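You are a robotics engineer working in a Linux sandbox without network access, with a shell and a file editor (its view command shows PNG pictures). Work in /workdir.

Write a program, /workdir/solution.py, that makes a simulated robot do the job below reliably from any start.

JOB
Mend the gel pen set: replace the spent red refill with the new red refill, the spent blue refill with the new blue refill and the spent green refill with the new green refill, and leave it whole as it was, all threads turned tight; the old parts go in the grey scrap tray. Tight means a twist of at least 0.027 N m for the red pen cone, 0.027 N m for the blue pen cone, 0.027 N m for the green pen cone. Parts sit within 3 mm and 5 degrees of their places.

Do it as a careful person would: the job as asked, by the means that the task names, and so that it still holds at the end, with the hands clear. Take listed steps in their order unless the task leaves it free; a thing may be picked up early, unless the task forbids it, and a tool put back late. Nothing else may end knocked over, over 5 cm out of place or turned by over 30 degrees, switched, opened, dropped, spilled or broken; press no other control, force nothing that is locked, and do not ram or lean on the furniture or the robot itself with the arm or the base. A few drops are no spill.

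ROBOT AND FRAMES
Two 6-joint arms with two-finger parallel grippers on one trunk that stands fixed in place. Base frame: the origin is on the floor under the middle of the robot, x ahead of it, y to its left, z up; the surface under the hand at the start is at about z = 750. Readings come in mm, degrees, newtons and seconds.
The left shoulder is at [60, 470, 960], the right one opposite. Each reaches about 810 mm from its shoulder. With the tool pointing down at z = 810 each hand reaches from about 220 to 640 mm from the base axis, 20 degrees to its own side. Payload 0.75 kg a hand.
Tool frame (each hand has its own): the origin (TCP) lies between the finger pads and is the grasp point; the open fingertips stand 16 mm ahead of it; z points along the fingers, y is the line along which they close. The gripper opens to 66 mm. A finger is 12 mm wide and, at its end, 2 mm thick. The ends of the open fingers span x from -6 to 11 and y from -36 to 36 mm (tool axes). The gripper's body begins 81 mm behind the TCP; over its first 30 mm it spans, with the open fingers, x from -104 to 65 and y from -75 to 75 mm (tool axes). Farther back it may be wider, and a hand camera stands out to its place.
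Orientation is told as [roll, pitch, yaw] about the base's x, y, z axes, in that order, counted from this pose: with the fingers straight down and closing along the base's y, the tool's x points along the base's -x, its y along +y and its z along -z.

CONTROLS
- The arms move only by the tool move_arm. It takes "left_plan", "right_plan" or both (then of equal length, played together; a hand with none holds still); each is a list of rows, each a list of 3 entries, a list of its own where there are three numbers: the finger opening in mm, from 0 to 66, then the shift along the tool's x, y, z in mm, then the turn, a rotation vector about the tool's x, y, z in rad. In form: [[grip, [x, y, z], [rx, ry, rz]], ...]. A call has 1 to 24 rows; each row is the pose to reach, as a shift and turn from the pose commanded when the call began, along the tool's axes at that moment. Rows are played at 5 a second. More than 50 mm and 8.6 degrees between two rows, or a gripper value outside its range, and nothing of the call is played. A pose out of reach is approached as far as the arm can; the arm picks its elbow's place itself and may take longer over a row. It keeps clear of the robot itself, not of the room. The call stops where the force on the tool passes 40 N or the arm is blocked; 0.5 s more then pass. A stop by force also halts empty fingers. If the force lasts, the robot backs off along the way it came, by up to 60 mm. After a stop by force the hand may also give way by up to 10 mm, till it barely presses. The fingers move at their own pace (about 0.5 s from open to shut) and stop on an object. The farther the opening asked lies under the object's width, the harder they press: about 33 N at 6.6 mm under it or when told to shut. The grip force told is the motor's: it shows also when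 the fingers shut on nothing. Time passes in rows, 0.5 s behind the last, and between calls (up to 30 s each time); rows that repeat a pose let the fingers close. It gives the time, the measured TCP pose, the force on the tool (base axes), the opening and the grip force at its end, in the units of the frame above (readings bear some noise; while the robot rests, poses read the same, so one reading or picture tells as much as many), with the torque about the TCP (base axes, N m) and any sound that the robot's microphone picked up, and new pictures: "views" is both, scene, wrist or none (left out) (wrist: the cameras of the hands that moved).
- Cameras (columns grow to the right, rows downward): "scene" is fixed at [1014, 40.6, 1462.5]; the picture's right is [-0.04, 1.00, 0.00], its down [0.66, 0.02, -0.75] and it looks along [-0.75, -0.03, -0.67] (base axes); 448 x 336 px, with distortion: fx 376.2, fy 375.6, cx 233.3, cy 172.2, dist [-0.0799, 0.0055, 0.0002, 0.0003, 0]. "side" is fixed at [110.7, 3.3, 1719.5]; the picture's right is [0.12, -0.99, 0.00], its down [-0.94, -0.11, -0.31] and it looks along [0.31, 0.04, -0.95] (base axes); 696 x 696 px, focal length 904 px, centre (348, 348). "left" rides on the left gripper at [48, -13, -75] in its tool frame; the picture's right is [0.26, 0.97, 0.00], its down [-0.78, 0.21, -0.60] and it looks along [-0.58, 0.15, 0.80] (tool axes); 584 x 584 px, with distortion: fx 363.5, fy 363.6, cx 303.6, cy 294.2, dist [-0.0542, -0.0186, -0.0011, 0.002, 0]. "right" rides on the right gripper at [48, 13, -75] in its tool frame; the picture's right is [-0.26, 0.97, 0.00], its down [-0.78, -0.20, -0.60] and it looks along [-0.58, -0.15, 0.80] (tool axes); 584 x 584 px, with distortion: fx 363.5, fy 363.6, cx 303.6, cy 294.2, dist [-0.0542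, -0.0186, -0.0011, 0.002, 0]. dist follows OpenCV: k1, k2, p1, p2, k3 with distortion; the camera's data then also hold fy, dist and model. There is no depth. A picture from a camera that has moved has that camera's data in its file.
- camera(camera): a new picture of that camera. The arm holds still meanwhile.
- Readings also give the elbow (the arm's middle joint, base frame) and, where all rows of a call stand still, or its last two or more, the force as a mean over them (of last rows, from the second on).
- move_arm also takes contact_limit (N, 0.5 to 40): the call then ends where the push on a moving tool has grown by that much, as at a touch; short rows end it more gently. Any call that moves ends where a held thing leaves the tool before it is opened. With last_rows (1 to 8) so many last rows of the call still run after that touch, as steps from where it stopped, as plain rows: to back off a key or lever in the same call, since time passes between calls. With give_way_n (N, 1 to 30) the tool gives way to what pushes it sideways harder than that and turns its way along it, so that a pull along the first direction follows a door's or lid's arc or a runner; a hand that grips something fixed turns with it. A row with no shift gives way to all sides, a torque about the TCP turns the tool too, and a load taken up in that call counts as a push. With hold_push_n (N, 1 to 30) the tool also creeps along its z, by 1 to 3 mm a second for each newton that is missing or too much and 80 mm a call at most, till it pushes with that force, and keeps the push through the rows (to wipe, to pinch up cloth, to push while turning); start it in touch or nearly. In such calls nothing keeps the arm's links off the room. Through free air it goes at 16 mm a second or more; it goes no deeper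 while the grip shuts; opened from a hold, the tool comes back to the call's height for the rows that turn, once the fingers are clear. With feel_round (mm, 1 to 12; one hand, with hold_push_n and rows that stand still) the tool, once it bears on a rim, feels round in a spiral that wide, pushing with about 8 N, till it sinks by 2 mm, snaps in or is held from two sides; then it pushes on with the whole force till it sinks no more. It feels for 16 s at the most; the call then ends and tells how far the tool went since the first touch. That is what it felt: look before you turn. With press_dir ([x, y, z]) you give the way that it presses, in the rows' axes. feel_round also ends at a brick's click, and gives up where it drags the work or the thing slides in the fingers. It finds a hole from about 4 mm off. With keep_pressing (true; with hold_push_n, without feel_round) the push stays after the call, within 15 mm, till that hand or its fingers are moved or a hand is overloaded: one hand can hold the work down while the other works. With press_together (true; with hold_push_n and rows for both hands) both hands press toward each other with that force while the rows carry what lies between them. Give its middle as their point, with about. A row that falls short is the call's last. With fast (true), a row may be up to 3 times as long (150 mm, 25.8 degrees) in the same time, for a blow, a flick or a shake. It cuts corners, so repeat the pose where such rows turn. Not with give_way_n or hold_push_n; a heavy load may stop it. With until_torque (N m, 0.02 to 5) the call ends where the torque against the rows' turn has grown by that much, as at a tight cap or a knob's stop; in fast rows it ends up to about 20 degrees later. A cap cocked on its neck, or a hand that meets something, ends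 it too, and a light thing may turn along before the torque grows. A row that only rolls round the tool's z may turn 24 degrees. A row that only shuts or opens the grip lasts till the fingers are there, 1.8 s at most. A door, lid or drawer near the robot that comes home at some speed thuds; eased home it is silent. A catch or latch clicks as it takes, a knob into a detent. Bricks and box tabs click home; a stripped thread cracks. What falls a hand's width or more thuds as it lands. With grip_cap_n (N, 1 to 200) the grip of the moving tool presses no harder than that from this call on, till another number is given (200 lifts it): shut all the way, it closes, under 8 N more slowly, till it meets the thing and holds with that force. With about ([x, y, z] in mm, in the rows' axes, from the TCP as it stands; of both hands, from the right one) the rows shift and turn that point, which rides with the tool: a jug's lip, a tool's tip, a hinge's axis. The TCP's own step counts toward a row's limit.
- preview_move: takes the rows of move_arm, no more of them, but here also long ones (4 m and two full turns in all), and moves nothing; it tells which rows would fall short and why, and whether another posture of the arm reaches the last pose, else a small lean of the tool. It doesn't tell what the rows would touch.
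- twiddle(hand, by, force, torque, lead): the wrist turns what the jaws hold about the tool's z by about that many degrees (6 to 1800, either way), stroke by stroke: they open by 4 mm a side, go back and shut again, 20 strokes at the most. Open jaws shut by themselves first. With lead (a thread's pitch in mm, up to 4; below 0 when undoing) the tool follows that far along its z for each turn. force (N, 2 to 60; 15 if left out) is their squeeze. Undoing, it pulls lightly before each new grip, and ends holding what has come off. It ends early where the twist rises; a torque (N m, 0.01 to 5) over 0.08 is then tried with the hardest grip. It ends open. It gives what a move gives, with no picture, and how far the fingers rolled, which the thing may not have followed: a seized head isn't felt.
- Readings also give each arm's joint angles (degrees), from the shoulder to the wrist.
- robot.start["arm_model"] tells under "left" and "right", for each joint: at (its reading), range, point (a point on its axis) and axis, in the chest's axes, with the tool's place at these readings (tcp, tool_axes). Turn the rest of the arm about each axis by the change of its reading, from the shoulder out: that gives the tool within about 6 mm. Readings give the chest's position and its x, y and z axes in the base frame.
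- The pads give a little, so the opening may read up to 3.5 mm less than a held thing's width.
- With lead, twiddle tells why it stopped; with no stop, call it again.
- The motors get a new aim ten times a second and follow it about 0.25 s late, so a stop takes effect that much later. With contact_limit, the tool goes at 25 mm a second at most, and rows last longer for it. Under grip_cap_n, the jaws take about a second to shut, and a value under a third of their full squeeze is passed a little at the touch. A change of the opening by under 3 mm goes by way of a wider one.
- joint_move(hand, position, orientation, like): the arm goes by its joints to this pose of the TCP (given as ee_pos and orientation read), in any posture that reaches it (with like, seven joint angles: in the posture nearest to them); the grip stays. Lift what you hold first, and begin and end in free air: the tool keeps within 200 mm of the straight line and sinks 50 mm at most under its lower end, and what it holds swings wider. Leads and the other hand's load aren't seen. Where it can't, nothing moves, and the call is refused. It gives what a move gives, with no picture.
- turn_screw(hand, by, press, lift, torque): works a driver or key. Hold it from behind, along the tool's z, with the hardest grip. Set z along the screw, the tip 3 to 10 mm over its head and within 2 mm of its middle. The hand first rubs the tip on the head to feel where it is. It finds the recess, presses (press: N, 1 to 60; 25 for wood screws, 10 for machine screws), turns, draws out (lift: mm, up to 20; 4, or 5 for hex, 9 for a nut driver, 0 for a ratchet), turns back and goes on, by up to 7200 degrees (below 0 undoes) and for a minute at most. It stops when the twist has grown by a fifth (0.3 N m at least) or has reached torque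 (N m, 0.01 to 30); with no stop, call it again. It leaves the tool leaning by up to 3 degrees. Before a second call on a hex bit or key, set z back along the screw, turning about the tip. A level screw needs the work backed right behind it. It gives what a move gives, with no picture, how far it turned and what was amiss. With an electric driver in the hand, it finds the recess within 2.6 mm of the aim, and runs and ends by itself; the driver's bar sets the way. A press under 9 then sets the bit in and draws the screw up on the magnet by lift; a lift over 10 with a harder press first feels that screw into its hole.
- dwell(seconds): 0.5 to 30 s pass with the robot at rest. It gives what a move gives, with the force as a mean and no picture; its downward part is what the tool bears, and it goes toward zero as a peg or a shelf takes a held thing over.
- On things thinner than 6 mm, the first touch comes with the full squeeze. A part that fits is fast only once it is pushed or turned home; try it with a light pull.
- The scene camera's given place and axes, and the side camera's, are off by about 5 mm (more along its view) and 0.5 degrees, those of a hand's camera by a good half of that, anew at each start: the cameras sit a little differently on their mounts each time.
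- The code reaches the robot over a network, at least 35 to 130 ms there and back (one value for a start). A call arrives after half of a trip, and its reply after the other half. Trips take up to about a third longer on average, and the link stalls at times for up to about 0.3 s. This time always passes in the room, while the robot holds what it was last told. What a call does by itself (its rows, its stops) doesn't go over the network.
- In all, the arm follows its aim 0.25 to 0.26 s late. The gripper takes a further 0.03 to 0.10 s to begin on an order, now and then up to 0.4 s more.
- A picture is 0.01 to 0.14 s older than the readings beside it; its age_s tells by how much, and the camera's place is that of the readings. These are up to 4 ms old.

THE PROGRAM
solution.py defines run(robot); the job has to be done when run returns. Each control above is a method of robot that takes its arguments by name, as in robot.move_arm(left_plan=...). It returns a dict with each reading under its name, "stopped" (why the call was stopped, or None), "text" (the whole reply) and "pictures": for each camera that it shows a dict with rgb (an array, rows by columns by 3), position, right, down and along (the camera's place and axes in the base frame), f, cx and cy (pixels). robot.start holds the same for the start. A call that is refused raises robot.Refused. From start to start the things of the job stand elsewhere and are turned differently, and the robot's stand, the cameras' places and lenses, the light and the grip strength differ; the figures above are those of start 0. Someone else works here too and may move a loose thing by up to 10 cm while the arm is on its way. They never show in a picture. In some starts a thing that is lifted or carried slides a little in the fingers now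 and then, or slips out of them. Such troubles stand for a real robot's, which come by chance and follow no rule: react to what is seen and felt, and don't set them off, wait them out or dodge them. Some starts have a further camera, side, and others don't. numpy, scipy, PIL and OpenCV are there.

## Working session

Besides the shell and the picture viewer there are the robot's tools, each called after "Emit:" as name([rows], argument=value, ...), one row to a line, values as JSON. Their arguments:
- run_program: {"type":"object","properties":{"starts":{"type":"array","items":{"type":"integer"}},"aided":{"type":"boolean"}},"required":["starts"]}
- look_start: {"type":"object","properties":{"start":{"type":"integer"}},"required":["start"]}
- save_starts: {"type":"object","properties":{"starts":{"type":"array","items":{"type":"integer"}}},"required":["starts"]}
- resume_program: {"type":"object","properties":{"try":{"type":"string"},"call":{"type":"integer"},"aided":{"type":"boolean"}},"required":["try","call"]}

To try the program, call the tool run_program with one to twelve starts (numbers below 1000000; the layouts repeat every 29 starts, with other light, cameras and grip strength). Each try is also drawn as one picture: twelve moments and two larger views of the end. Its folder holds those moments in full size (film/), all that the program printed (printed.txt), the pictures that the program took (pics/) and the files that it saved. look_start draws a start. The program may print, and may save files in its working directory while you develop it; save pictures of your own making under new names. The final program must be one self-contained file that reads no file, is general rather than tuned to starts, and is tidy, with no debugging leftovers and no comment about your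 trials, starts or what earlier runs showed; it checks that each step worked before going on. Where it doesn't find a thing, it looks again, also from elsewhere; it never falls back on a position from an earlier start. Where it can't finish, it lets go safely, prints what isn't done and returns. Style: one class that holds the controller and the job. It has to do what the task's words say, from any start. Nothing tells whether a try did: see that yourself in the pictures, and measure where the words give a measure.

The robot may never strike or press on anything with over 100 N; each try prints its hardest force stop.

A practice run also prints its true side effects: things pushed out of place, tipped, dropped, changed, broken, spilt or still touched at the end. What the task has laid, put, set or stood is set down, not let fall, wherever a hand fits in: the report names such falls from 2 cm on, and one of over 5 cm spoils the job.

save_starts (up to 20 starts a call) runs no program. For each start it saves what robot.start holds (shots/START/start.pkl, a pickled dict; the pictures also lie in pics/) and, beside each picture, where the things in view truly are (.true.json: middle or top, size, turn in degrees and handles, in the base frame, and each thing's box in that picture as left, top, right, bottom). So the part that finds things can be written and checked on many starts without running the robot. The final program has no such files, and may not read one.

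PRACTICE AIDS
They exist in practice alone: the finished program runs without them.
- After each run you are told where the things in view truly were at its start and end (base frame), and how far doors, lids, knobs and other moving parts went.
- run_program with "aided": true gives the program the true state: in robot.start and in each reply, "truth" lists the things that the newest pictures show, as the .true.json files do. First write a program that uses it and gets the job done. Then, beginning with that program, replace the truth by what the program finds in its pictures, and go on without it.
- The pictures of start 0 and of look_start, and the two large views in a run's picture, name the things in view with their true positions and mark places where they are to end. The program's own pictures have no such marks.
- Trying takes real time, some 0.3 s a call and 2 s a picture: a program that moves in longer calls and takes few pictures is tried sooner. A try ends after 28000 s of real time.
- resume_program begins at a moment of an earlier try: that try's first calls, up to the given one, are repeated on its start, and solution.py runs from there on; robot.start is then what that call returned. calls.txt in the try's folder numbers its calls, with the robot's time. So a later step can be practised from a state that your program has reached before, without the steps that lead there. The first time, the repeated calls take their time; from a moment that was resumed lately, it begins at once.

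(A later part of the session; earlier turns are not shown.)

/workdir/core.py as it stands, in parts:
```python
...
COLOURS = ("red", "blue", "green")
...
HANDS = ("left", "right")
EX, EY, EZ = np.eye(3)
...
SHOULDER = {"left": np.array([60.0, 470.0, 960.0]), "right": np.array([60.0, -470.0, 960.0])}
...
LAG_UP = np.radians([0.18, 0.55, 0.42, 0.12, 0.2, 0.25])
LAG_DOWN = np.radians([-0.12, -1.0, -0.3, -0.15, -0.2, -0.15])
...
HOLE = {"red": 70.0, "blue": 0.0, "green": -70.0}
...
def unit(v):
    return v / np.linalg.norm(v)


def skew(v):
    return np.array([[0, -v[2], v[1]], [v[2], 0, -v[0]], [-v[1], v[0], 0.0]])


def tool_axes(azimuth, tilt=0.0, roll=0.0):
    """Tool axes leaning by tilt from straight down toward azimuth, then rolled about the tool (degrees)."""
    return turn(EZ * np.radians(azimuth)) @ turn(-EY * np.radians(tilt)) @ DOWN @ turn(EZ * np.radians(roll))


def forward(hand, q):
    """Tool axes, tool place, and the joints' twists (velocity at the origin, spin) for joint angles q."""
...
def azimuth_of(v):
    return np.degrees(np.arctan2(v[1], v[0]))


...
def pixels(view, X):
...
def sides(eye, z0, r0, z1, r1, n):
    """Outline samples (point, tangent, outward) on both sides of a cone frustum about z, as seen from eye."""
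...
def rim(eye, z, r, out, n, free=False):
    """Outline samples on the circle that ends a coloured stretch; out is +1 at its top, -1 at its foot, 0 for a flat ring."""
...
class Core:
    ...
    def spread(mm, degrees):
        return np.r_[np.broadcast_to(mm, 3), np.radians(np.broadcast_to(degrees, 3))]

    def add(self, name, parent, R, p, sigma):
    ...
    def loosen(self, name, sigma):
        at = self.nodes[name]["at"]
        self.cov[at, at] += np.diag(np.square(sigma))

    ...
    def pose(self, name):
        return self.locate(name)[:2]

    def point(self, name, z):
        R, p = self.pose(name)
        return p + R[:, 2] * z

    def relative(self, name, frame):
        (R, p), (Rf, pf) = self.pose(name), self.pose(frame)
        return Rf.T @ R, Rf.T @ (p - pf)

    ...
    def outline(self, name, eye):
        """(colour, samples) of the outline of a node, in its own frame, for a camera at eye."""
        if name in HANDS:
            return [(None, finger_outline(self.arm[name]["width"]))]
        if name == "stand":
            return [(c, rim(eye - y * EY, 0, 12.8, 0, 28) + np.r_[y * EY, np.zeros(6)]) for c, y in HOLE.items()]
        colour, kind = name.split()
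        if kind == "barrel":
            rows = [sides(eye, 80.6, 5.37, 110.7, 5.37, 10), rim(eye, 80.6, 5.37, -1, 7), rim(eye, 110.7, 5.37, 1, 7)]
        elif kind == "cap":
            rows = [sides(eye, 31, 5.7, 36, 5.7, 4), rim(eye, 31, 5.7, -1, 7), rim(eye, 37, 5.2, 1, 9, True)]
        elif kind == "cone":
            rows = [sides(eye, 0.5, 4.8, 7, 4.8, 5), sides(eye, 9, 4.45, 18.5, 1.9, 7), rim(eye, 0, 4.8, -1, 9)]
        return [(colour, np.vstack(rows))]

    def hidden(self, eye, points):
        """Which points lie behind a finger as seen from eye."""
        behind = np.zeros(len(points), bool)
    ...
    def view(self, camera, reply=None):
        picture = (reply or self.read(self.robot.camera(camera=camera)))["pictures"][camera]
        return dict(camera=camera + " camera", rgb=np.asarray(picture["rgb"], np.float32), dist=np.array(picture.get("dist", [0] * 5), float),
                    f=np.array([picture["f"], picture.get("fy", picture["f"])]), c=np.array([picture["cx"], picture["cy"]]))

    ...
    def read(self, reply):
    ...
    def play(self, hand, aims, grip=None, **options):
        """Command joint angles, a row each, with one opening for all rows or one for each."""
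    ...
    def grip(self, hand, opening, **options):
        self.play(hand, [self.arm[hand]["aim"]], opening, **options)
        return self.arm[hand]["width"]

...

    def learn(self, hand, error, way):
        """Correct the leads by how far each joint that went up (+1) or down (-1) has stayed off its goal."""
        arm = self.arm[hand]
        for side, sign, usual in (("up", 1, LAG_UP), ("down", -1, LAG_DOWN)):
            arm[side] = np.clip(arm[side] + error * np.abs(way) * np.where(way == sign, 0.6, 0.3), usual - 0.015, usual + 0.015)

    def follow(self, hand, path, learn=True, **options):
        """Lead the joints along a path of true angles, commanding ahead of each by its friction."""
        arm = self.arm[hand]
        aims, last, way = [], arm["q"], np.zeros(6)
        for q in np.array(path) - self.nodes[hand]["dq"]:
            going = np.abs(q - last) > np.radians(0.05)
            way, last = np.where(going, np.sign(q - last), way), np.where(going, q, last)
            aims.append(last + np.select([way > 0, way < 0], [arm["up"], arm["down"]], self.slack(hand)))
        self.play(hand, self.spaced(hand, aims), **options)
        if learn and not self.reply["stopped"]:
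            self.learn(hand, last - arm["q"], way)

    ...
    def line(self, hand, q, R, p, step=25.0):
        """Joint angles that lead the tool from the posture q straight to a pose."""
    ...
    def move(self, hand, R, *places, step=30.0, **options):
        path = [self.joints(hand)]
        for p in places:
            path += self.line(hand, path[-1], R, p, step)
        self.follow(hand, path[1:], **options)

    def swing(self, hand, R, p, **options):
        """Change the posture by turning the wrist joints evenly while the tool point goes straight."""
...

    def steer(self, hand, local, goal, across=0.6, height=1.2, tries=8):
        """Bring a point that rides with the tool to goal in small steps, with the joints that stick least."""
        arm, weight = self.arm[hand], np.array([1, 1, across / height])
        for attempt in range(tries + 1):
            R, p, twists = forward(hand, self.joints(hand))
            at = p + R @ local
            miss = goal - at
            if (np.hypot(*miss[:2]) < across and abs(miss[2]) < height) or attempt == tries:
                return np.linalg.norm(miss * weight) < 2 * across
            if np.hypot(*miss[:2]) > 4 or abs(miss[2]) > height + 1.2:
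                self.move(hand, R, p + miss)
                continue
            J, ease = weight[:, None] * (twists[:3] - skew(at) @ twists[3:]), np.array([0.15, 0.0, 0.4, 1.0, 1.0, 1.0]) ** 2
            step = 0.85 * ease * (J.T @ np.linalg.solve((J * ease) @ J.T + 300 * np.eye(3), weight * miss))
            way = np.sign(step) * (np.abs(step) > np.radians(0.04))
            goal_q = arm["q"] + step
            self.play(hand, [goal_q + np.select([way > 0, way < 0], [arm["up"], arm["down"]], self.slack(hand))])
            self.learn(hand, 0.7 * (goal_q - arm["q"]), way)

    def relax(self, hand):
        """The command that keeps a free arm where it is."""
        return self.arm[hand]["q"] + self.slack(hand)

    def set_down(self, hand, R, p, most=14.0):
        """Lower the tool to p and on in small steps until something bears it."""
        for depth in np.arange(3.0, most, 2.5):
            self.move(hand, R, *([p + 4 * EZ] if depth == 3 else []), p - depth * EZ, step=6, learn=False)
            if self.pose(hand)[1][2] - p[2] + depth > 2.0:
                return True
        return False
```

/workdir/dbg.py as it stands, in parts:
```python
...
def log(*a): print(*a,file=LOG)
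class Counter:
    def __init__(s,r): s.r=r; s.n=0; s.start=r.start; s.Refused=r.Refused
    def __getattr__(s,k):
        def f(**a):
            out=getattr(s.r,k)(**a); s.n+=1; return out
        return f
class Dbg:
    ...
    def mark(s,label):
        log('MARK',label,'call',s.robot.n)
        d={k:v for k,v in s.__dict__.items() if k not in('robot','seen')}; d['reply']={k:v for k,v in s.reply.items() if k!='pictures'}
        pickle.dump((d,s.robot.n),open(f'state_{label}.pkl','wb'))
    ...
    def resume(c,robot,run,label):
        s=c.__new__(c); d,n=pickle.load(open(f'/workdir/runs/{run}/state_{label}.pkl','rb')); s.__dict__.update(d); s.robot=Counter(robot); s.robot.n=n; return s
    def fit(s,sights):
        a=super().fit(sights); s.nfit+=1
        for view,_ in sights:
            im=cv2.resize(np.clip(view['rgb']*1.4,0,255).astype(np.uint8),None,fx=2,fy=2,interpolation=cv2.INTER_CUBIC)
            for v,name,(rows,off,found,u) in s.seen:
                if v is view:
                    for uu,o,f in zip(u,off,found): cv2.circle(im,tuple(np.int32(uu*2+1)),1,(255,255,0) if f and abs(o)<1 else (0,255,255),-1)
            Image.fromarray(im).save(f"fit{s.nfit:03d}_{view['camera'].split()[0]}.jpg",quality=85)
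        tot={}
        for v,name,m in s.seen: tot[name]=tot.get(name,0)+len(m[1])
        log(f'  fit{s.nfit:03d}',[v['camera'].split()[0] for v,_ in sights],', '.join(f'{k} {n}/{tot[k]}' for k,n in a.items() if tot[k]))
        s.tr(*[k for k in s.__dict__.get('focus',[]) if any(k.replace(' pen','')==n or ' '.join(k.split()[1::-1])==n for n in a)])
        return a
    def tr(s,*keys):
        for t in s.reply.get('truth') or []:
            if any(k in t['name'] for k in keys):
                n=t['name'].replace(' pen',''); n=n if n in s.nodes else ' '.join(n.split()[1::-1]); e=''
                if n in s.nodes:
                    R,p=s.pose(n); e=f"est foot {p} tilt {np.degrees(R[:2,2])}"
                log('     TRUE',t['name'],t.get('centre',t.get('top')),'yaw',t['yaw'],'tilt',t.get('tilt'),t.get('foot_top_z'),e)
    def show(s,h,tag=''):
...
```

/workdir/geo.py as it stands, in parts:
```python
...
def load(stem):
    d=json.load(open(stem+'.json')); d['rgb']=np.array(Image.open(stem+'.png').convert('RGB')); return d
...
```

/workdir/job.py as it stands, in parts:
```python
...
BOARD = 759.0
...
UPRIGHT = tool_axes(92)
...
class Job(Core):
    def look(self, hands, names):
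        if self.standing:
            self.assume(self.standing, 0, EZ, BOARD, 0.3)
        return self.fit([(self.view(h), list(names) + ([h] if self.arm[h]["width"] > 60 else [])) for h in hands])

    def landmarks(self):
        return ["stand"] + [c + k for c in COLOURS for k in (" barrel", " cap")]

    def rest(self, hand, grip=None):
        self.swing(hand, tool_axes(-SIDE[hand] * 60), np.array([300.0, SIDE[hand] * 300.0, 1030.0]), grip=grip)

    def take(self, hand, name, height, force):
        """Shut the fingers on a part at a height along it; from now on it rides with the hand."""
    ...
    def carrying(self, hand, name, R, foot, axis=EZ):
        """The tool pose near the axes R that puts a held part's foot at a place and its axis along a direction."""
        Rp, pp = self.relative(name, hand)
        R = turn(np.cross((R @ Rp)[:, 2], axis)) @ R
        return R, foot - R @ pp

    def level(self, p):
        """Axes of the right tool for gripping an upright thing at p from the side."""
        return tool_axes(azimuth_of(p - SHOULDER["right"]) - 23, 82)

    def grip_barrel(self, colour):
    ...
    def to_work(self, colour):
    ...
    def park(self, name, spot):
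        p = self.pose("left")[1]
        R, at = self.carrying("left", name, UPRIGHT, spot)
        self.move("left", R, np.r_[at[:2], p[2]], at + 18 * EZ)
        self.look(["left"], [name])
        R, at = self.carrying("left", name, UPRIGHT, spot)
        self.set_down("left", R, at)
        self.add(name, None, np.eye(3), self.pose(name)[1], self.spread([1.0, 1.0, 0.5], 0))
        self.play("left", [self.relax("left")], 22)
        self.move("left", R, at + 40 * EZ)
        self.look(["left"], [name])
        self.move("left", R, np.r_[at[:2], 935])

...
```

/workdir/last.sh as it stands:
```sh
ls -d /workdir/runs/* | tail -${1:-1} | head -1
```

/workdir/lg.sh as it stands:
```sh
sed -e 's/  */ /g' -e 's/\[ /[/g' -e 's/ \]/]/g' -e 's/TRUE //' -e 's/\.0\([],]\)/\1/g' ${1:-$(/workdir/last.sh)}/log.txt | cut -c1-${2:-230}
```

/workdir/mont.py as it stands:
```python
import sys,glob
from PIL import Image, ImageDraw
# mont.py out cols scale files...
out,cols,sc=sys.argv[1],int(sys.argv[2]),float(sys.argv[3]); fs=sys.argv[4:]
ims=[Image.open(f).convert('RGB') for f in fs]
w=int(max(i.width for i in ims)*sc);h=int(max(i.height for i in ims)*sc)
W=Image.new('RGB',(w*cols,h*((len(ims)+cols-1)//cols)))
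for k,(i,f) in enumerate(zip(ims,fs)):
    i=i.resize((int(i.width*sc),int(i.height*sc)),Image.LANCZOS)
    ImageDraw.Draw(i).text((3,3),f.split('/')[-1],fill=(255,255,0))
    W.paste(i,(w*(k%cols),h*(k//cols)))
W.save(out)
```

```bash
cd /workdir; ./lg.sh runs/020_start2 100 | sed -e 's/Tz.*//'
```

```text
 1 move r t 2.0 p [328.7 -250.6 1003.4] lag [0.1 -0.4 0.4 -0.4 -0.5 -0.1] F [8.1 6.4 1.7] 
 2 swing l t 5.8 p [290.1 220.4 935.3] lag [0.1 0.6 0.4 0.1 -0.2 -0.5] F [1.2 -2.2 4.3] 
 3 move l t 7.6 p [328.8 72.4 926.5] lag [-0.1 0.6 -1.1 -0. 0.5 -0.5] F [-6.4 9.1 -1.9] 
 3 dwell l t 8.6 p [329.5 71.6 926.7] lag [-0.2 0.4 -0.7 -0. 0.3 -0.5] F [-6.9 9.7 -1.3] 
 4 run l t 9.4 p [329.5 71.5 926.8] lag [-0.2 0.4 -0.7 -0. 0.3 -0.5] F [-6.1 9. -1.3] 
 5 run l t 10.8 p [329.6 71.4 927.] lag [-0.2 0.4 -0.6 -0. 0.2 -0.5] F [-6.2 8.1 -1.9] 

 6 move l t 12.2 p [331.1 70.2 888.2] lag [0. -0. 1. -0.1 -0.8 -0.2] F [1.5 -1.4 2.8] 
 6 dwell l t 13.2 p [330.5 70.7 887.4] lag [0. -0. 0.9 -0. -0.7 -0.2] F [1.1 -1.7 2.5] 
 7 run l t 14.0 p [330.5 70.8 887.2] lag [0. -0. 0.8 -0. -0.7 -0.2] F [2.2 -1.3 3.3] 
 8 run l t 15.4 p [330.4 71. 886.9] lag [0. 0. 0.7 -0. -0.6 -0.2] F [1.4 -2. 2.4] 

 9 move l t 16.8 p [329.9 70.6 925.9] lag [-0.1 -1.4 -0.4 -0.1 0.2 -0.2] F [-0.3 -0.3 -5.5] 
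 9 dwell l t 17.8 p [330. 70.4 926.4] lag [-0.1 -1.4 -0.3 -0.2 0.2 -0.1] F [0.1 -1.2 -5.2] 
 10 run l t 18.6 p [330. 70.1 926.8] lag [-0.1 -1.4 -0.3 -0.1 0.2 -0.2] F [0.3 -0.6 -4.5] 
 11 run l t 20.0 p [330.2 70.3 927.6] lag [-0.2 -1.3 -0.3 -0.1 0.2 -0.2] F [1. -0.6 -5.6] 

 12 move l t 21.7 p [290.8 221.4 938.3] lag [-0.1 -0.7 0.7 0.1 -0.8 -0.1] F [5.8 -6.5 0.2] 
 12 dwell l t 22.8 p [290.3 222.1 937.8] lag [-0.1 -0.5 0.4 0.1 -0.7 -0.1] F [6.7 -7. 0.3] 
 13 run l t 23.6 p [290.2 222.2 937.8] lag [-0.1 -0.5 0.4 0.1 -0.7 -0.1] F [5.9 -5.1 0.4] 
 14 run l t 25.0 p [290.1 222.3 937.7] lag [-0.1 -0.5 0.4 0.1 -0.6 -0.1] F [5.5 -5.5 -0.1] 

 15 move l t 26.5 p [289.1 220.7 799.8] lag [-0.1 0.6 0.3 -0.1 -0.3 -0.2] F [2.5 -1.1 3.] 
 15 dwell l t 27.6 p [289. 220.9 799.4] lag [-0.1 0.6 0.2 0. -0.1 -0.3] F [2. -1.1 3.5] 
 16 run l t 28.4 p [288.9 221. 799.3] lag [-0.1 0.5 0.2 -0.1 -0.2 -0.2] F [0.8 -0.6 2.5] 
 17 run l t 29.8 p [288.6 221.2 799.] lag [-0.1 0.5 0.1 -0.1 -0.1 -0.2] F [0.9 -1. 3.7] 

 18 move l t 31.3 p [289.8 219.8 935.8] lag [0.1 -0.8 -0.3 0. 0.2 -0.2] F [0.3 0.1 -5.8] 
 18 dwell l t 32.4 p [290. 219.8 936.4] lag [0.1 -0.8 -0.2 0. 0.1 -0.3] F [-1.3 -0.6 -5.3] 
 19 run l t 33.2 p [290.1 219.7 936.6] lag [0.1 -0.8 -0.2 0.1 0.1 -0.2] F [0.6 -1.2 -5.7] 
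 20 run l t 34.5 p [290.2 219.4 937.1] lag [0.1 -0.8 -0.2 0. 0.1 -0.1] F [1.1 -2.6 -3.5] 

 21 move l t 37.7 p [329.9 71.5 927.] lag [-0.2 0.3 -0.5 0. 0.1 -0.2] F [-5.7 9.4 -2.5] 
 21 dwell l t 38.8 p [330.4 70.5 927.5] lag [-0.2 0.1 -0. 0. -0.1 -0.2] F [-7.4 9.6 -1.8] 
 22 run l t 39.5 p [330.5 70.4 927.5] lag [-0.2 0.1 -0.1 0.1 -0. -0.2] F [-6.2 9.3 -0.9] 
 23 run l t 40.9 p [330.5 70.3 927.7] lag [-0.2 0.1 -0. 0.1 -0.1 -0.2] F [-5.6 8.5 -1.6] 

 24 move l t 44.1 p [291. 220.1 935.9] lag [0.1 -0.9 0.5 0. -0.2 -0.2] F [6.3 -7.3 0.7] 
 24 dwell l t 45.2 p [290.8 220.4 935.7] lag [0. -0.9 0.4 0. -0.2 -0.2] F [5.7 -7.1 -0.3] 
 25 run l t 45.9 p [290.7 220.4 935.7] lag [0.1 -0.9 0.4 0. -0.2 -0.2] F [5.4 -6.8 0.2] 
 26 run l t 47.3 p [290.6 220.6 935.7] lag [0. -0.9 0.4 0. -0.2 -0.2] F [4.7 -5.8 0.] 

 27 move l t 49.1 p [329.1 70.7 927.5] lag [-0. 0.2 -0.2 -0.1 -0.1 -0.3] F [-5.6 8.6 -2.2] 
 27 dwell l t 50.2 p [329.6 69.7 927.7] lag [0. 0. 0.2 -0.1 -0.3 -0.3] F [-5.7 9.5 -2.7] 
 28 run l t 50.9 p [329.7 69.6 927.8] lag [-0. -0. 0.2 -0.1 -0.4 -0.3] F [-5.9 9.1 -2.] 
 29 run l t 52.3 p [329.7 69.5 927.9] lag [0. -0. 0.3 -0.1 -0.4 -0.3] F [-5.2 8.2 -1.9] 

 30 move l t 53.3 p [331.1 68.9 891.5] lag [0.2 0.2 1.3 -0.3 -1. -0.2] F [-0.2 -2. 3.2] 
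 30 dwell l t 54.4 p [331.1 69.1 891.] lag [0.2 0.2 1.2 -0.3 -0.9 -0.2] F [1.1 -2.3 3.6] 
 31 run l t 55.1 p [331.1 69.2 890.8] lag [0.2 0.2 1.2 -0.3 -0.9 -0.2] F [1.6 -2.2 3.] 
 32 run l t 56.5 p [331. 69.3 890.5] lag [0.2 0.2 1.2 -0.2 -0.9 -0.2] F [1.1 -1.9 2.5] 
```

```bash
cd /workdir; cat > fr.py <<'EOF'
import pickle,numpy as np
from core import *
np.set_printoptions(precision=2,suppress=True,linewidth=200)
for st in (0,3):
    rec=pickle.load(open(f'runs/018_start{st}/rec.pkl','rb'))
    for h in HANDS:
        lag=np.degrees([a[h][0]-a[h][1] for _,r,a in rec]); 
        W=np.array([np.r_[r.get(h+'_mean force',r[h+'_force']),r[h+'_ft_torque']] for _,r,a in rec])
        R,p,T=forward(h,rec[0][2][h][1]); J=np.vstack([(T[:3]-skew(p)@T[3:])/1000,T[3:]])
        A=np.c_[lag,np.ones(len(lag))]
        C=np.linalg.lstsq(A,W,rcond=None)[0]; print(st,h,'resid of W',(W-A@C).std(0))
        print(' -J^T dW/dlag (Nm/deg)\n',(-J.T@C[:6].T).round(2))
        print(' force only\n',(-J[:3].T@C[:6,:3].T).round(2)[:3])
        B=np.c_[W,np.ones(len(W))]; D=np.linalg.lstsq(B,lag,rcond=None)[0]; print(' lag from W resid',(lag-B@D).std(0))
EOF
python3 fr.py
```

```text
0 left resid of W [1.15 1.49 0.61 0.1  0.08 0.02]
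 -J^T dW/dlag (Nm/deg)
 [[ 0.48 -0.08 -0.15 -0.04  0.01 -0.07]
 [-0.34  0.87  2.25 -0.06  0.72 -0.05]
 [-0.81 -1.42  4.09  0.46  2.25  0.08]
 [ 0.18 -0.04 -0.13  0.32  0.03  0.09]
 [-0.28 -1.44  1.94  0.29  1.65  0.01]
 [-0.02 -0.   -0.01  0.1   0.02  0.08]]
 force only
 [[ 0.46 -0.08 -0.16  0.06  0.02  0.01]
 [-0.54  0.86  2.2   0.03  0.24  0.05]
 [-1.01 -1.43  4.04  0.55  1.77  0.19]]
 lag from W resid [0.13 0.13 0.14 0.13 0.17 0.18]
0 right resid of W [0.67 1.15 0.93 0.1  0.12 0.07]
 -J^T dW/dlag (Nm/deg)
 [[ 1.34  0.31 -1.02 -0.39 -0.09  0.19]
 [ 0.82  3.32  0.04  0.35 -0.68  0.15]
 [ 0.    1.28  2.41  0.25 -0.39 -0.37]
 [-0.39  0.01  0.68  0.17  0.05  0.  ]
 [-0.24 -1.33  0.17 -0.03  0.6  -0.09]
 [-0.01  0.01 -0.01  0.04  0.02  0.1 ]]
 force only
 [[ 1.44  0.32 -1.   -0.35  0.05  0.34]
 [ 1.09  3.28  0.08  0.47 -0.23  0.16]
 [ 0.27  1.24  2.45  0.37  0.07 -0.36]]
 lag from W resid [0.12 0.12 0.11 0.23 0.17 0.2 ]
3 left resid of W [1.55 1.92 0.97 0.12 0.1  0.03]
 -J^T dW/dlag (Nm/deg)
 [[ 0.87  0.    0.04  0.08  0.05  0.05]
 [-0.62  0.9   2.22 -0.21  0.58  0.37]
 [-1.23 -1.19  4.57 -0.46  2.23  0.93]
 [ 0.4  -0.03 -0.    0.41 -0.03  0.09]
 [-0.43 -1.3   2.25 -0.06  1.79  0.42]
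 [ 0.01 -0.01  0.    0.11 -0.02  0.05]]
 force only
 [[ 0.87 -0.    0.05  0.19  0.02  0.1 ]
 [-0.85  0.9   2.26 -0.44 -0.01  0.48]
 [-1.46 -1.2   4.61 -0.69  1.64  1.04]]
 lag from W resid [0.12 0.12 0.16 0.11 0.14 0.21]
3 right resid of W [0.63 1.04 0.95 0.09 0.09 0.05]
 -J^T dW/dlag (Nm/deg)
 [[ 0.91  0.3  -0.59 -0.66 -0.12 -0.25]
 [ 0.66  3.34  0.26 -0.29 -0.66 -1.06]
 [ 0.22  1.11  2.16  0.36 -0.14 -0.08]
 [-0.4  -0.01  0.47  0.32 -0.03  0.16]
 [-0.19 -1.31 -0.04  0.16  0.55  0.35]
 [-0.08  0.   -0.02  0.05 -0.07  0.09]]
 force only
 [[ 0.74  0.31 -0.62 -0.6  -0.14 -0.22]
 [ 0.86  3.32  0.22 -0.3  -0.28 -1.14]
 [ 0.43  1.09  2.12  0.35  0.25 -0.16]]
 lag from W resid [0.12 0.14 0.11 0.24 0.17 0.18]
```

```bash
cd /workdir; ls runs/019_start1/pics/*.png | tail -5; python3 mont.py m.png 4 0.4 runs/019_start1/fit023_left.jpg runs/019_start1/fit023_right.jpg runs/019_start1/fit024_left.jpg runs/019_start1/fit025_left.jpg runs/019_start1/fit014_left.jpg runs/019_start1/fit020_left.jpg runs/019_start1/fit020_right.jpg runs/019_start1/fit022_left.jpg
```

```text
runs/019_start1/pics/097_left.png
runs/019_start1/pics/100_left.png
runs/019_start1/pics/101_right.png
runs/019_start1/pics/104_left.png
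runs/019_start1/pics/106_left.png
```

View /workdir/m.png

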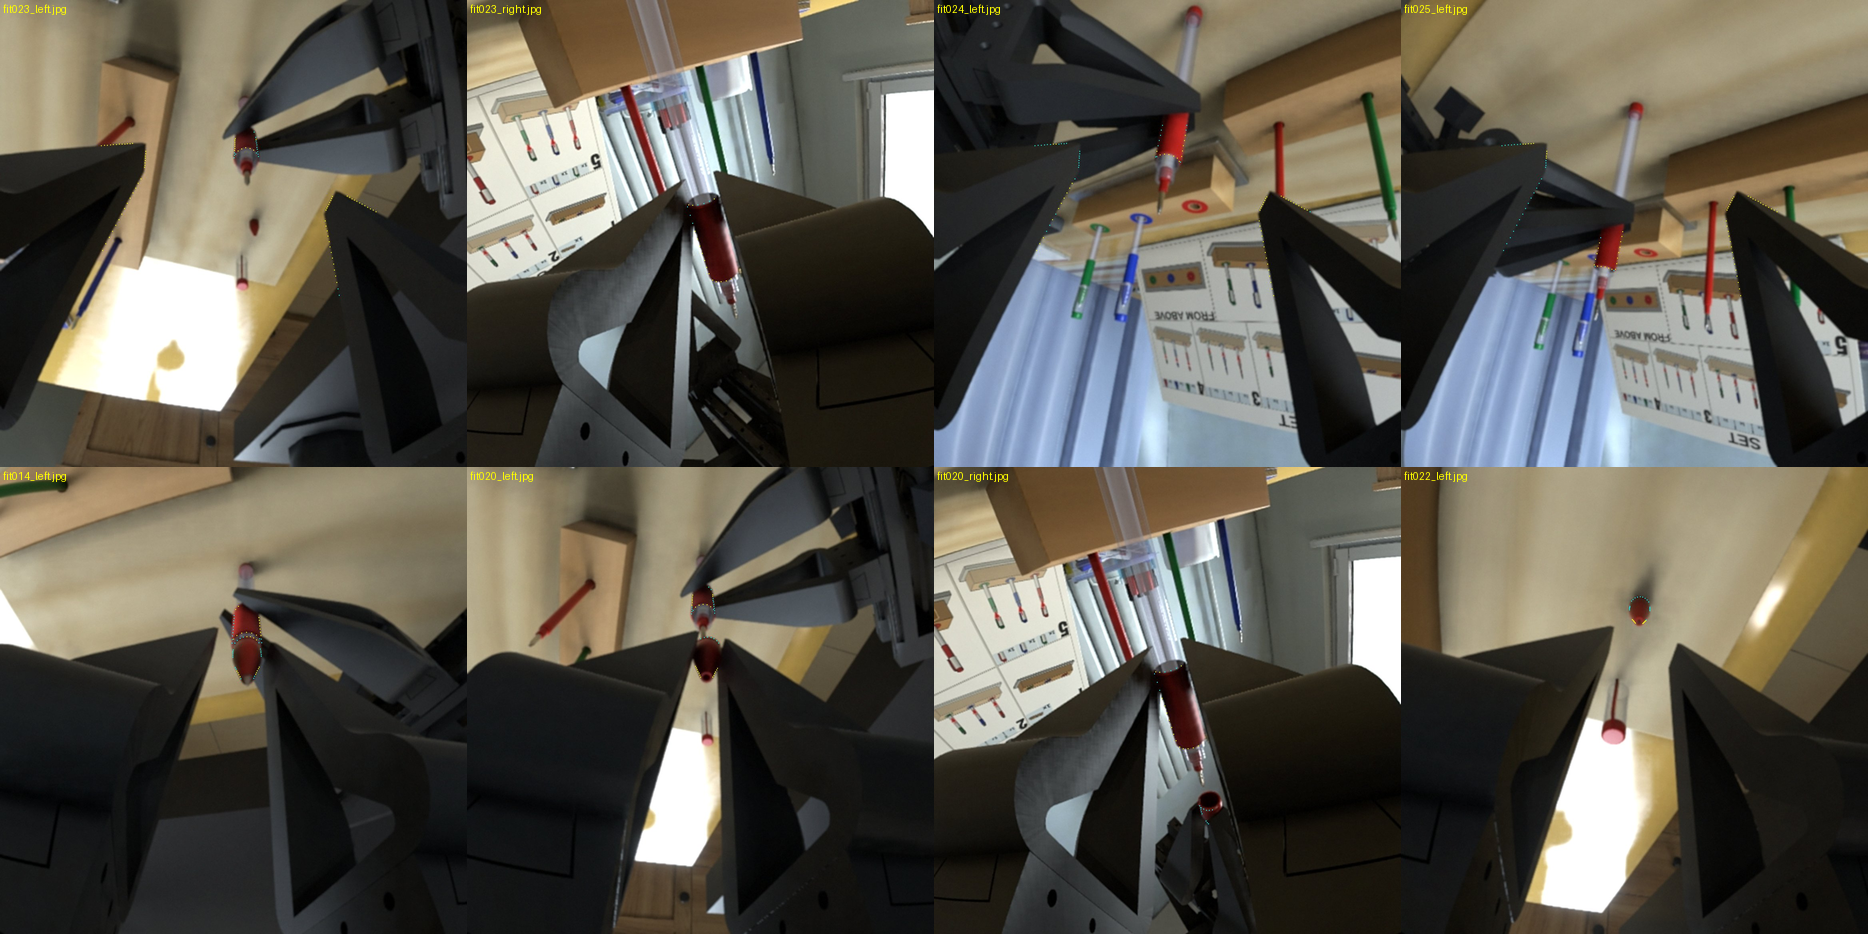

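```bash
cd /workdir; cat > rect.py <<'EOF'
import numpy as np, cv2, json, pickle
from PIL import Image
from job import *
def load_view(png):
    j=json.load(open(png[:-4]+'.json')); cam=png[:-4].split('_')[-1]
    return dict(camera=cam+' camera',rgb=np.asarray(Image.open(png).convert('RGB'),np.float32),dist=np.array(j.get('dist',[0]*5),float),f=np.array([j['f'],j.get('fy',j['f'])]),c=np.array([j['cx'],j['cy']]))
def state(p):
    s=Job.__new__(Job); s.__dict__.update(pickle.load(open(p,'rb'))[0]); return s
def rectify(s,view,name,z0,z1,half=9,sc=14,gain=1.6):
    Rc,pc=s.pose(view['camera']); R,p=s.pose(name); e=unit(np.cross(R[:,2],pc-p))
    z,x=np.meshgrid(np.arange(z1,z0,-1/sc),np.arange(-half,half,1/sc),indexing='ij')
    W=p+z[...,None]*R[:,2]+x[...,None]*e
    u=pixels(view,(W.reshape(-1,3)-pc)@Rc).reshape(*z.shape,2)
    im=np.clip(cv2.remap(view['rgb'],u[...,0].astype('f'),u[...,1].astype('f'),cv2.INTER_CUBIC)*gain,0,255).astype(np.uint8)
    for zz in range(int(np.ceil(z0)),int(z1)+1):
        y=int((z1-zz)*sc); cv2.line(im,(0,y),(8 if zz%5==0 else 3,y),(255,255,0))
        if zz%5==0: cv2.putText(im,str(zz),(10,y+4),0,0.35,(255,255,0))
    for xx in range(-half+1,half): cv2.line(im,(int((xx+half)*sc),0),(int((xx+half)*sc),10 if xx%5==0 else 4),(255,255,0))
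    d=R.T@(pc-s.point(name,(z0+z1)/2)); print(name,'elev',np.degrees(np.arcsin(d[2]/np.linalg.norm(d))).round(),'dist',np.linalg.norm(d).round())
    return im
EOF
cat > t.py <<'EOF'
from rect import *
D='runs/019_start1/'
ims=[]
s=state(D+'state_seen.pkl'); v=load_view(D+'pics/104_left.png')
ims.append(rectify(s,v,'red barrel',102,142)); ims.append(rectify(s,load_view(D+'pics/101_right.png'),'red barrel',102,142,gain=1))
s=state(D+'state_seen2.pkl'); v=load_view(D+'pics/106_left.png')
ims.append(rectify(s,v,'red barrel',102,142)); ims.append(rectify(s,v,'red barrel',-10,30))
s.add('n',None,np.eye(3),np.array([400,100,759.]),np.zeros(6)); ims.append(rectify(s,v,'n',95,135)); ims.append(rectify(s,v,'n',25,65))
Image.fromarray(np.hstack(ims)).save('m.png')
EOF
python3 t.py
```

```text
red barrel elev 34.0 dist 118.0
red barrel elev -40.0 dist 114.0
red barrel elev 12.0 dist 145.0
red barrel elev 45.0 dist 200.0
n elev 11.0 dist 188.0
n elev 30.0 dist 213.0
```

View /workdir/m.png

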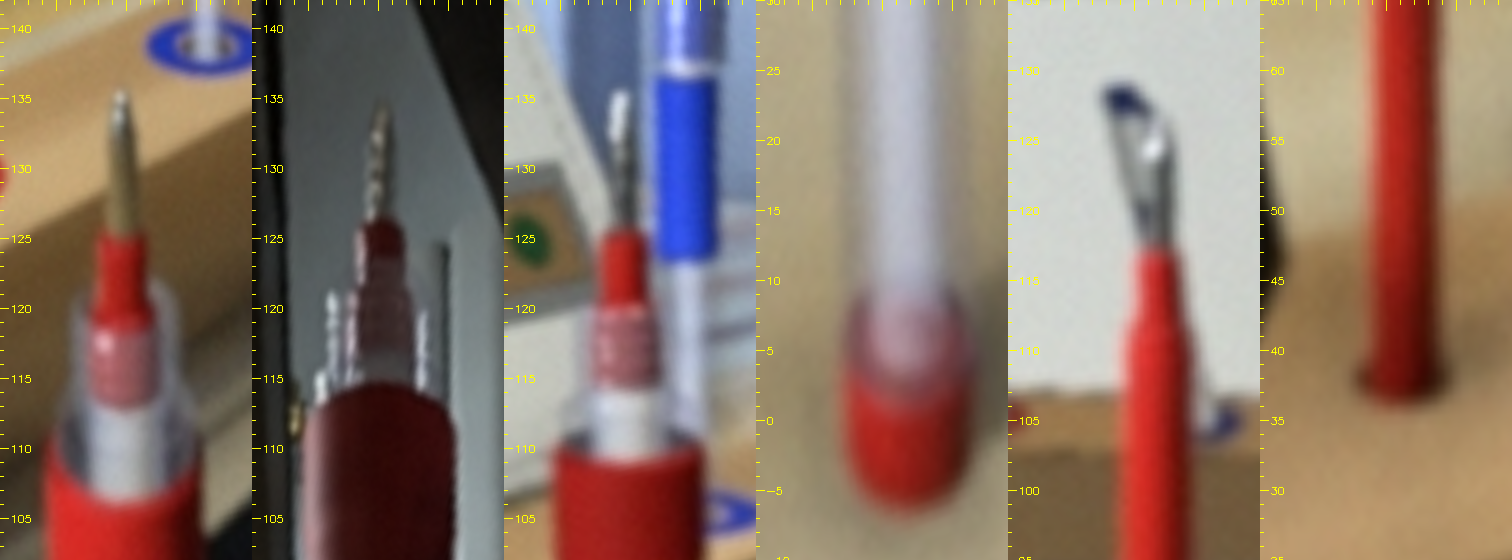

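```bash
cd /workdir; python3 - <<'EOF'
s=open('core.py').read()
a=s.index('    def learn('); b=s.index('    def follow(')
s=s[:a]+'''    def learn(self, hand, error):
        """Correct the leads by how far the joints have stayed off their goals."""
        arm = self.arm[hand]
        offset = np.clip(arm["up"] - LAG_UP + error, -0.035, 0.035)
        arm["up"], arm["down"] = LAG_UP + offset, LAG_DOWN + offset

'''+s[b:]
s=s.replace("self.learn(hand, last - arm[\"q\"], way)","self.learn(hand, 0.85 * (last - arm[\"q\"]) * np.abs(way))")
s=s.replace("self.learn(hand, 0.7 * (goal_q - arm[\"q\"]), way)","self.learn(hand, 0.5 * (goal_q - arm[\"q\"]))")
s=s.replace("across=0.6, height=1.2, tries=8","across=0.9, height=1.5, tries=8").replace("np.array([1, 1, across / height])","np.array([1, 1, 0.7 * across / height])").replace("[0.15, 0.0, 0.4, 1.0, 1.0, 1.0]","[0.15, 0.0, 0.2, 1.0, 1.0, 1.0]")
s=s.replace("abs(miss[2]) > height + 1.2:","abs(miss[2]) > height + 0.5:")
a=s.index('    def set_down(')
s=s[:a]+'''    def set_down(self, hand, R, p, most=14.0):
        """Lower the tool to p and on in small steps until something bears it."""
        self.move(hand, R, p + 4 * EZ, step=8)
        free = self.arm[hand]["force"][2]
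        for depth in np.arange(1.0, most, 2.0):
            self.move(hand, R, p - depth * EZ, step=6, learn=False)
            if self.pose(hand)[1][2] - p[2] + depth > 3.0 or self.arm[hand]["force"][2] > free + 4:
                return True
        return False
'''
s=s.replace('''rim(eye, 110.7, 5.37, 1, 7)]
''','''rim(eye, 110.7, 5.37, 1, 7)]
            if self.nodes[name]["parent"] != "stand":
                rows += [sides(eye, 1, 4.6, 7, 4.6, 4), rim(eye, 0, 4.6, -1, 7)]
        elif kind == "refill":
            low = 43 if self.nodes[name]["parent"] is None else 1
            rows = [sides(eye, low, 2.45, 110, 2.45, 22), sides(eye, 113, 1.7, 117, 1.7, 2), rim(eye, 117.5, 1.7, 1, 3), rim(eye, 40 * (low > 1), 2.45, -1, 5)]
        elif kind == "spent":
            rows = [sides(eye, 113, 1.7, 117, 1.7, 3), rim(eye, 117.5, 1.7, 1, 3)]
''')
open('core.py','w').write(s)
j=open('job.py').read()
j=j.replace('''self.pose(name)[1], self.spread([1.0, 1.0, 0.5], 0))''','''np.r_[self.pose(name)[1][:2], BOARD], self.spread([1.5, 1.5, 0.3], 0))''')
j+='''
    def watch(self, p):
        """Hold the left camera where it sees a place by the stand."""
        self.swing("left", tool_axes(-60, 25), p + [-45, 105, 150], grip=66)

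    def put_back(self, colour):
        barrel = colour + " barrel"
        hole = self.point("stand", 0) + self.pose("stand")[0][:, 1] * HOLE[colour]
        R, p = self.pose("right")
        self.standing = None
        self.move("right", R, p + 62 * EZ)
        R, p = self.carrying("right", barrel, self.level(hole), hole)
        self.move("right", R, p + 18 * EZ - 75 * EX, p + 18 * EZ)
        self.watch(hole)
        self.look(["left", "right"], self.landmarks())
        for height in (5, -12):
            hole = self.point("stand", 0) + self.pose("stand")[0][:, 1] * HOLE[colour]
            R, p = self.carrying("right", barrel, self.level(hole), hole)
            self.move("right", R, p + height * EZ, step=5, learn=height > 0)
            self.look(["left"], self.landmarks())
            if height > 0:
                self.steer("right", self.relative(barrel, "right")[1], hole + 4 * EZ, 0.6, 2.0)
        self.set_down("right", R, p - 37 * EZ)
        self.look(["left"], self.landmarks())
        self.play("right", [self.relax("right")], 20)
        self.add(barrel, "stand", np.eye(3), np.array([0, HOLE[colour], -37.0]), self.spread([0.7, 0.7, 0.1], [1.0, 1.0, 0]))
        self.look(["left", "right"], self.landmarks())

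    def draw_spent(self, colour):
        barrel, spent = colour + " barrel", colour + " spent"
        self.add(spent, barrel, np.eye(3), 8 * EZ, self.spread(0.2, 0))
        R, local = self.level(self.point(barrel, 0)), np.array([4.0, 0, 12.0])
        self.move("right", R, self.point(spent, 120) - R @ local, step=15)
        self.look(["left", "right"], self.landmarks() + [spent])
        self.steer("right", local, self.point(spent, 120), 1.0, 1.0)
        self.take("right", spent, 120, 200)
        self.look(["left", "right"], self.landmarks() + [spent])
        R, p = self.pose("right")
        self.move("right", R, p + 20 * EZ, step=5)
        self.look(["left"], self.landmarks() + [spent])
        self.move("right", R, p + 128 * EZ, step=12)
        self.look(["left"], self.landmarks() + [spent])

    def scrap(self, colour):
        spent = colour + " spent"
        Rt, pt = self.pose("tray")
        along = Rt[:, 0] * np.sign(Rt[:, 0] @ (pt - SHOULDER["right"]))
        foot = pt - 64 * along + Rt[:, 1] * HOLE[colour] * 0.25 + 7 * EZ
        R, p = self.carrying("right", spent, tool_axes(azimuth_of(along)), foot, along)
        Rn, pn = self.pose("right")
        self.move("right", Rn, pn + 25 * EZ - 70 * EX)
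        self.swing("right", R, p + 200 * EZ)
        self.view("right")
        self.move("right", R, p + 30 * EZ)
        self.move("right", R, p, step=10)
        self.grip("right", 14)
        self.move("right", R, p + 180 * EZ)
        self.view("right")

    def fetch_refill(self, colour):
        refill, local = colour + " refill", np.array([4.0, 0, 12.0])
        R = tool_axes(azimuth_of(self.point(refill, 0) - SHOULDER["left"]), 15)
        self.swing("left", R, self.point(refill, 185) - R @ local, grip=18)
        self.look(["left"], [c + " refill" for c in COLOURS])
        self.move("left", R, self.point(refill, 135) - R @ local)
        self.look(["left"], [c + " refill" for c in COLOURS])
        self.move("left", R, self.point(refill, 109.5) - R @ local, step=10)
        self.look(["left"], [refill])
        self.steer("left", local, self.point(refill, 109))
        self.take("left", refill, 109, 200)
        R, p = self.pose("left")
        self.move("left", R, p + 45 * EZ, step=10)
        self.move("left", R, p + 140 * EZ)
        self.loosen(refill, self.spread(0.5, [1.5, 1.5, 0]))
        self.look(["left"], [refill])

    def over_neck(self, colour):
        refill, barrel = colour + " refill", colour + " barrel"
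        R0 = tool_axes(azimuth_of(self.work - SHOULDER["left"]), 15)
        for height in (140, 126):
            R, p = self.carrying("left", refill, R0, self.point(barrel, height), self.pose(barrel)[0][:, 2])
            self.move("left", R, p, step=30 if height > 130 else 6)
            self.look(["left", "right"], [refill, barrel])
'''
open('job.py','w').write(j)
EOF
cat > solution.py <<'EOF'
import sys; sys.path.insert(0,'/workdir')
from dbg import *
from job import *
class X(Dbg,Job): pass
def run(robot):
    s=X.resume(robot,'019_start1','unconed'); sp=s.spread
    for c,y in (('red',170),('green',220),('blue',270)): s.add(c+' refill',None,np.eye(3),np.array([400.,s.yc+y,759]),sp([2,2,.2],[.5,.5,0]))
    s.add('tray',None,np.eye(3),np.array([390.,s.yc-235,763]),sp(0,0))
    s.add('red cone',None,np.eye(3),np.array([287.,173,759]),sp([1.5,1.5,.3],0))
    s.focus=['red pen barrel','spent red refill','new red refill']
    s.move('left',UPRIGHT,np.array([300.,250,1000])); s.swing('left',tool_axes(-60,25),np.array([330.,250,1000]))
    s.put_back('red'); s.mark('back')
    s.draw_spent('red'); s.mark('drawn')
    s.scrap('red'); s.mark('scrapped')
    s.rest('left')
    s.grip_barrel('red'); s.to_work('red'); s.mark('work2')
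    s.fetch_refill('red'); s.mark('fetched')
    s.over_neck('red'); s.mark('over')
EOF
python3 - <<'EOF'
d=open('/workdir/dbg.py').read()
d=d.replace('''s.tr(*[k for k in s.__dict__.get('focus',[]) if any(k.replace(' pen','')==n or ' '.join(k.split()[1::-1])==n for n in a)])''','''s.tr(*[k for k in s.__dict__.get('focus',[]) if node_of(k) in a])''')
d=d.replace('''n=t['name'].replace(' pen',''); n=n if n in s.nodes else ' '.join(n.split()[1::-1]); e=\'\'''','''n=node_of(t['name']); e=\'\'''')
d=d.replace("class Counter:","""def node_of(k):
    w=k.split()
    return w[1]+' spent' if w[0]=='spent' else w[1]+' refill' if w[0]=='new' else 'tray' if 'tray' in k else 'stand' if k=='pen stand' else k.replace(' pen','')
class Counter:""")
d=d.replace('''e=f"est foot {p} tilt {np.degrees(R[:2,2])}"''','''e=f"est mid {(p+R[:,2]*dict(barrel=60.5,cone=9.7,cap=18.5,spent=64,refill=64).get(n.split()[-1],0)).round(1)} tilt {np.degrees(R[:2,2]).round(1)}"''')
d=d.replace("log('     TRUE',t['name'],t.get('centre',t.get('top')),'yaw',t['yaw'],'tilt',t.get('tilt'),t.get('foot_top_z'),e)","log('     TRUE',n,t.get('centre',t.get('top')),'y',t['yaw'],'t',t.get('tilt'),e)")
open('/workdir/dbg.py','w').write(d)
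EOF
cat > lg.sh <<'EOF'
sed -e 's/  */ /g' -e 's/\[ /[/g' -e 's/ \]/]/g' -e 's/TRUE //' -e 's/\.0\([],]\)/\1/g' -e 's/\.0 / /g' ${1:-$(/workdir/last.sh)}/log.txt | sed -e "${3:-s/lag \[[^]]*\] //}" | cut -c1-${2:-230}
EOF
```

```text
(no output)
```

Emit:
resume_program(try="019_start1", call=84, aided=true)

```text
start 1: the program ran to its end; ended at 168 s after 81 calls; force stops 0; side effects: gel red is still touched; gel red refill is still touched; picture: runs/021_start1/film.png
truly, at the start (base frame, mm): red pen barrel middle [460.0, 0.0, 827.0], turned -90.0 degrees; new red refill middle [400.0, 100.0, 823.0], turned -90.0 degrees; blue pen barrel middle [460.0, -70.0, 827.0], turned -90.0 degrees; new blue refill middle [400.0, 200.0, 823.0], turned -90.0 degrees; green pen barrel middle [460.0, -140.0, 827.0], turned -90.0 degrees; new green refill middle [400.0, 150.0, 823.0], turned -90.0 degrees; red pen cone middle [460.0, 0.0, 890.0], turned -90.0 degrees; red pen cap middle [460.0, -1.0, 897.0], turned -90.0 degrees; blue pen cone middle [460.0, -70.0, 890.0], turned -90.0 degrees; blue pen cap middle [460.0, -72.0, 897.0], turned -90.0 degrees; green pen cone middle [460.0, -140.0, 890.0], turned -90.0 degrees; green pen cap middle [460.0, -141.0, 897.0], turned -90.0 degrees; spent red refill middle [460.0, 0.0, 839.0], turned -90.0 degrees; spent green refill middle [460.0, -140.0, 839.0], turned -90.0 degrees; grey scrap tray top [390.0, -305.0, 763.0], turned -90.0 degrees; gel pen work board middle [400.0, -70.0, 774.0], turned -90.0 degrees
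truly, at the end (base frame, mm): red pen barrel middle [331.0, 72.0, 820.0], turned -67.0 degrees; new red refill middle [330.0, 72.0, 951.0], turned -97.0 degrees; blue pen barrel middle [460.0, -70.0, 827.0], turned -90.0 degrees; new blue refill middle [400.0, 200.0, 823.0], turned -90.0 degrees; green pen barrel middle [460.0, -140.0, 827.0], turned -90.0 degrees; new green refill middle [400.0, 150.0, 823.0], turned -90.0 degrees; red pen cone middle [288.0, 174.0, 768.0], turned 104.0 degrees; red pen cap middle [284.0, 223.0, 777.0], turned -70.0 degrees; blue pen cone middle [460.0, -70.0, 890.0], turned -90.0 degrees; blue pen cap middle [460.0, -71.0, 897.0], turned -90.0 degrees; green pen cone middle [460.0, -140.0, 890.0], turned -90.0 degrees; green pen cap middle [460.0, -141.0, 897.0], turned -90.0 degrees; spent red refill middle [384.0, -293.0, 766.0], turned -90.0 degrees; grey scrap tray top [390.0, -302.0, 763.0], turned -90.0 degrees; gel pen work board middle [400.0, -70.0, 774.0], turned -90.0 degrees; pen stand middle [460.0, -70.0, 781.0], turned -90.0 degrees
```

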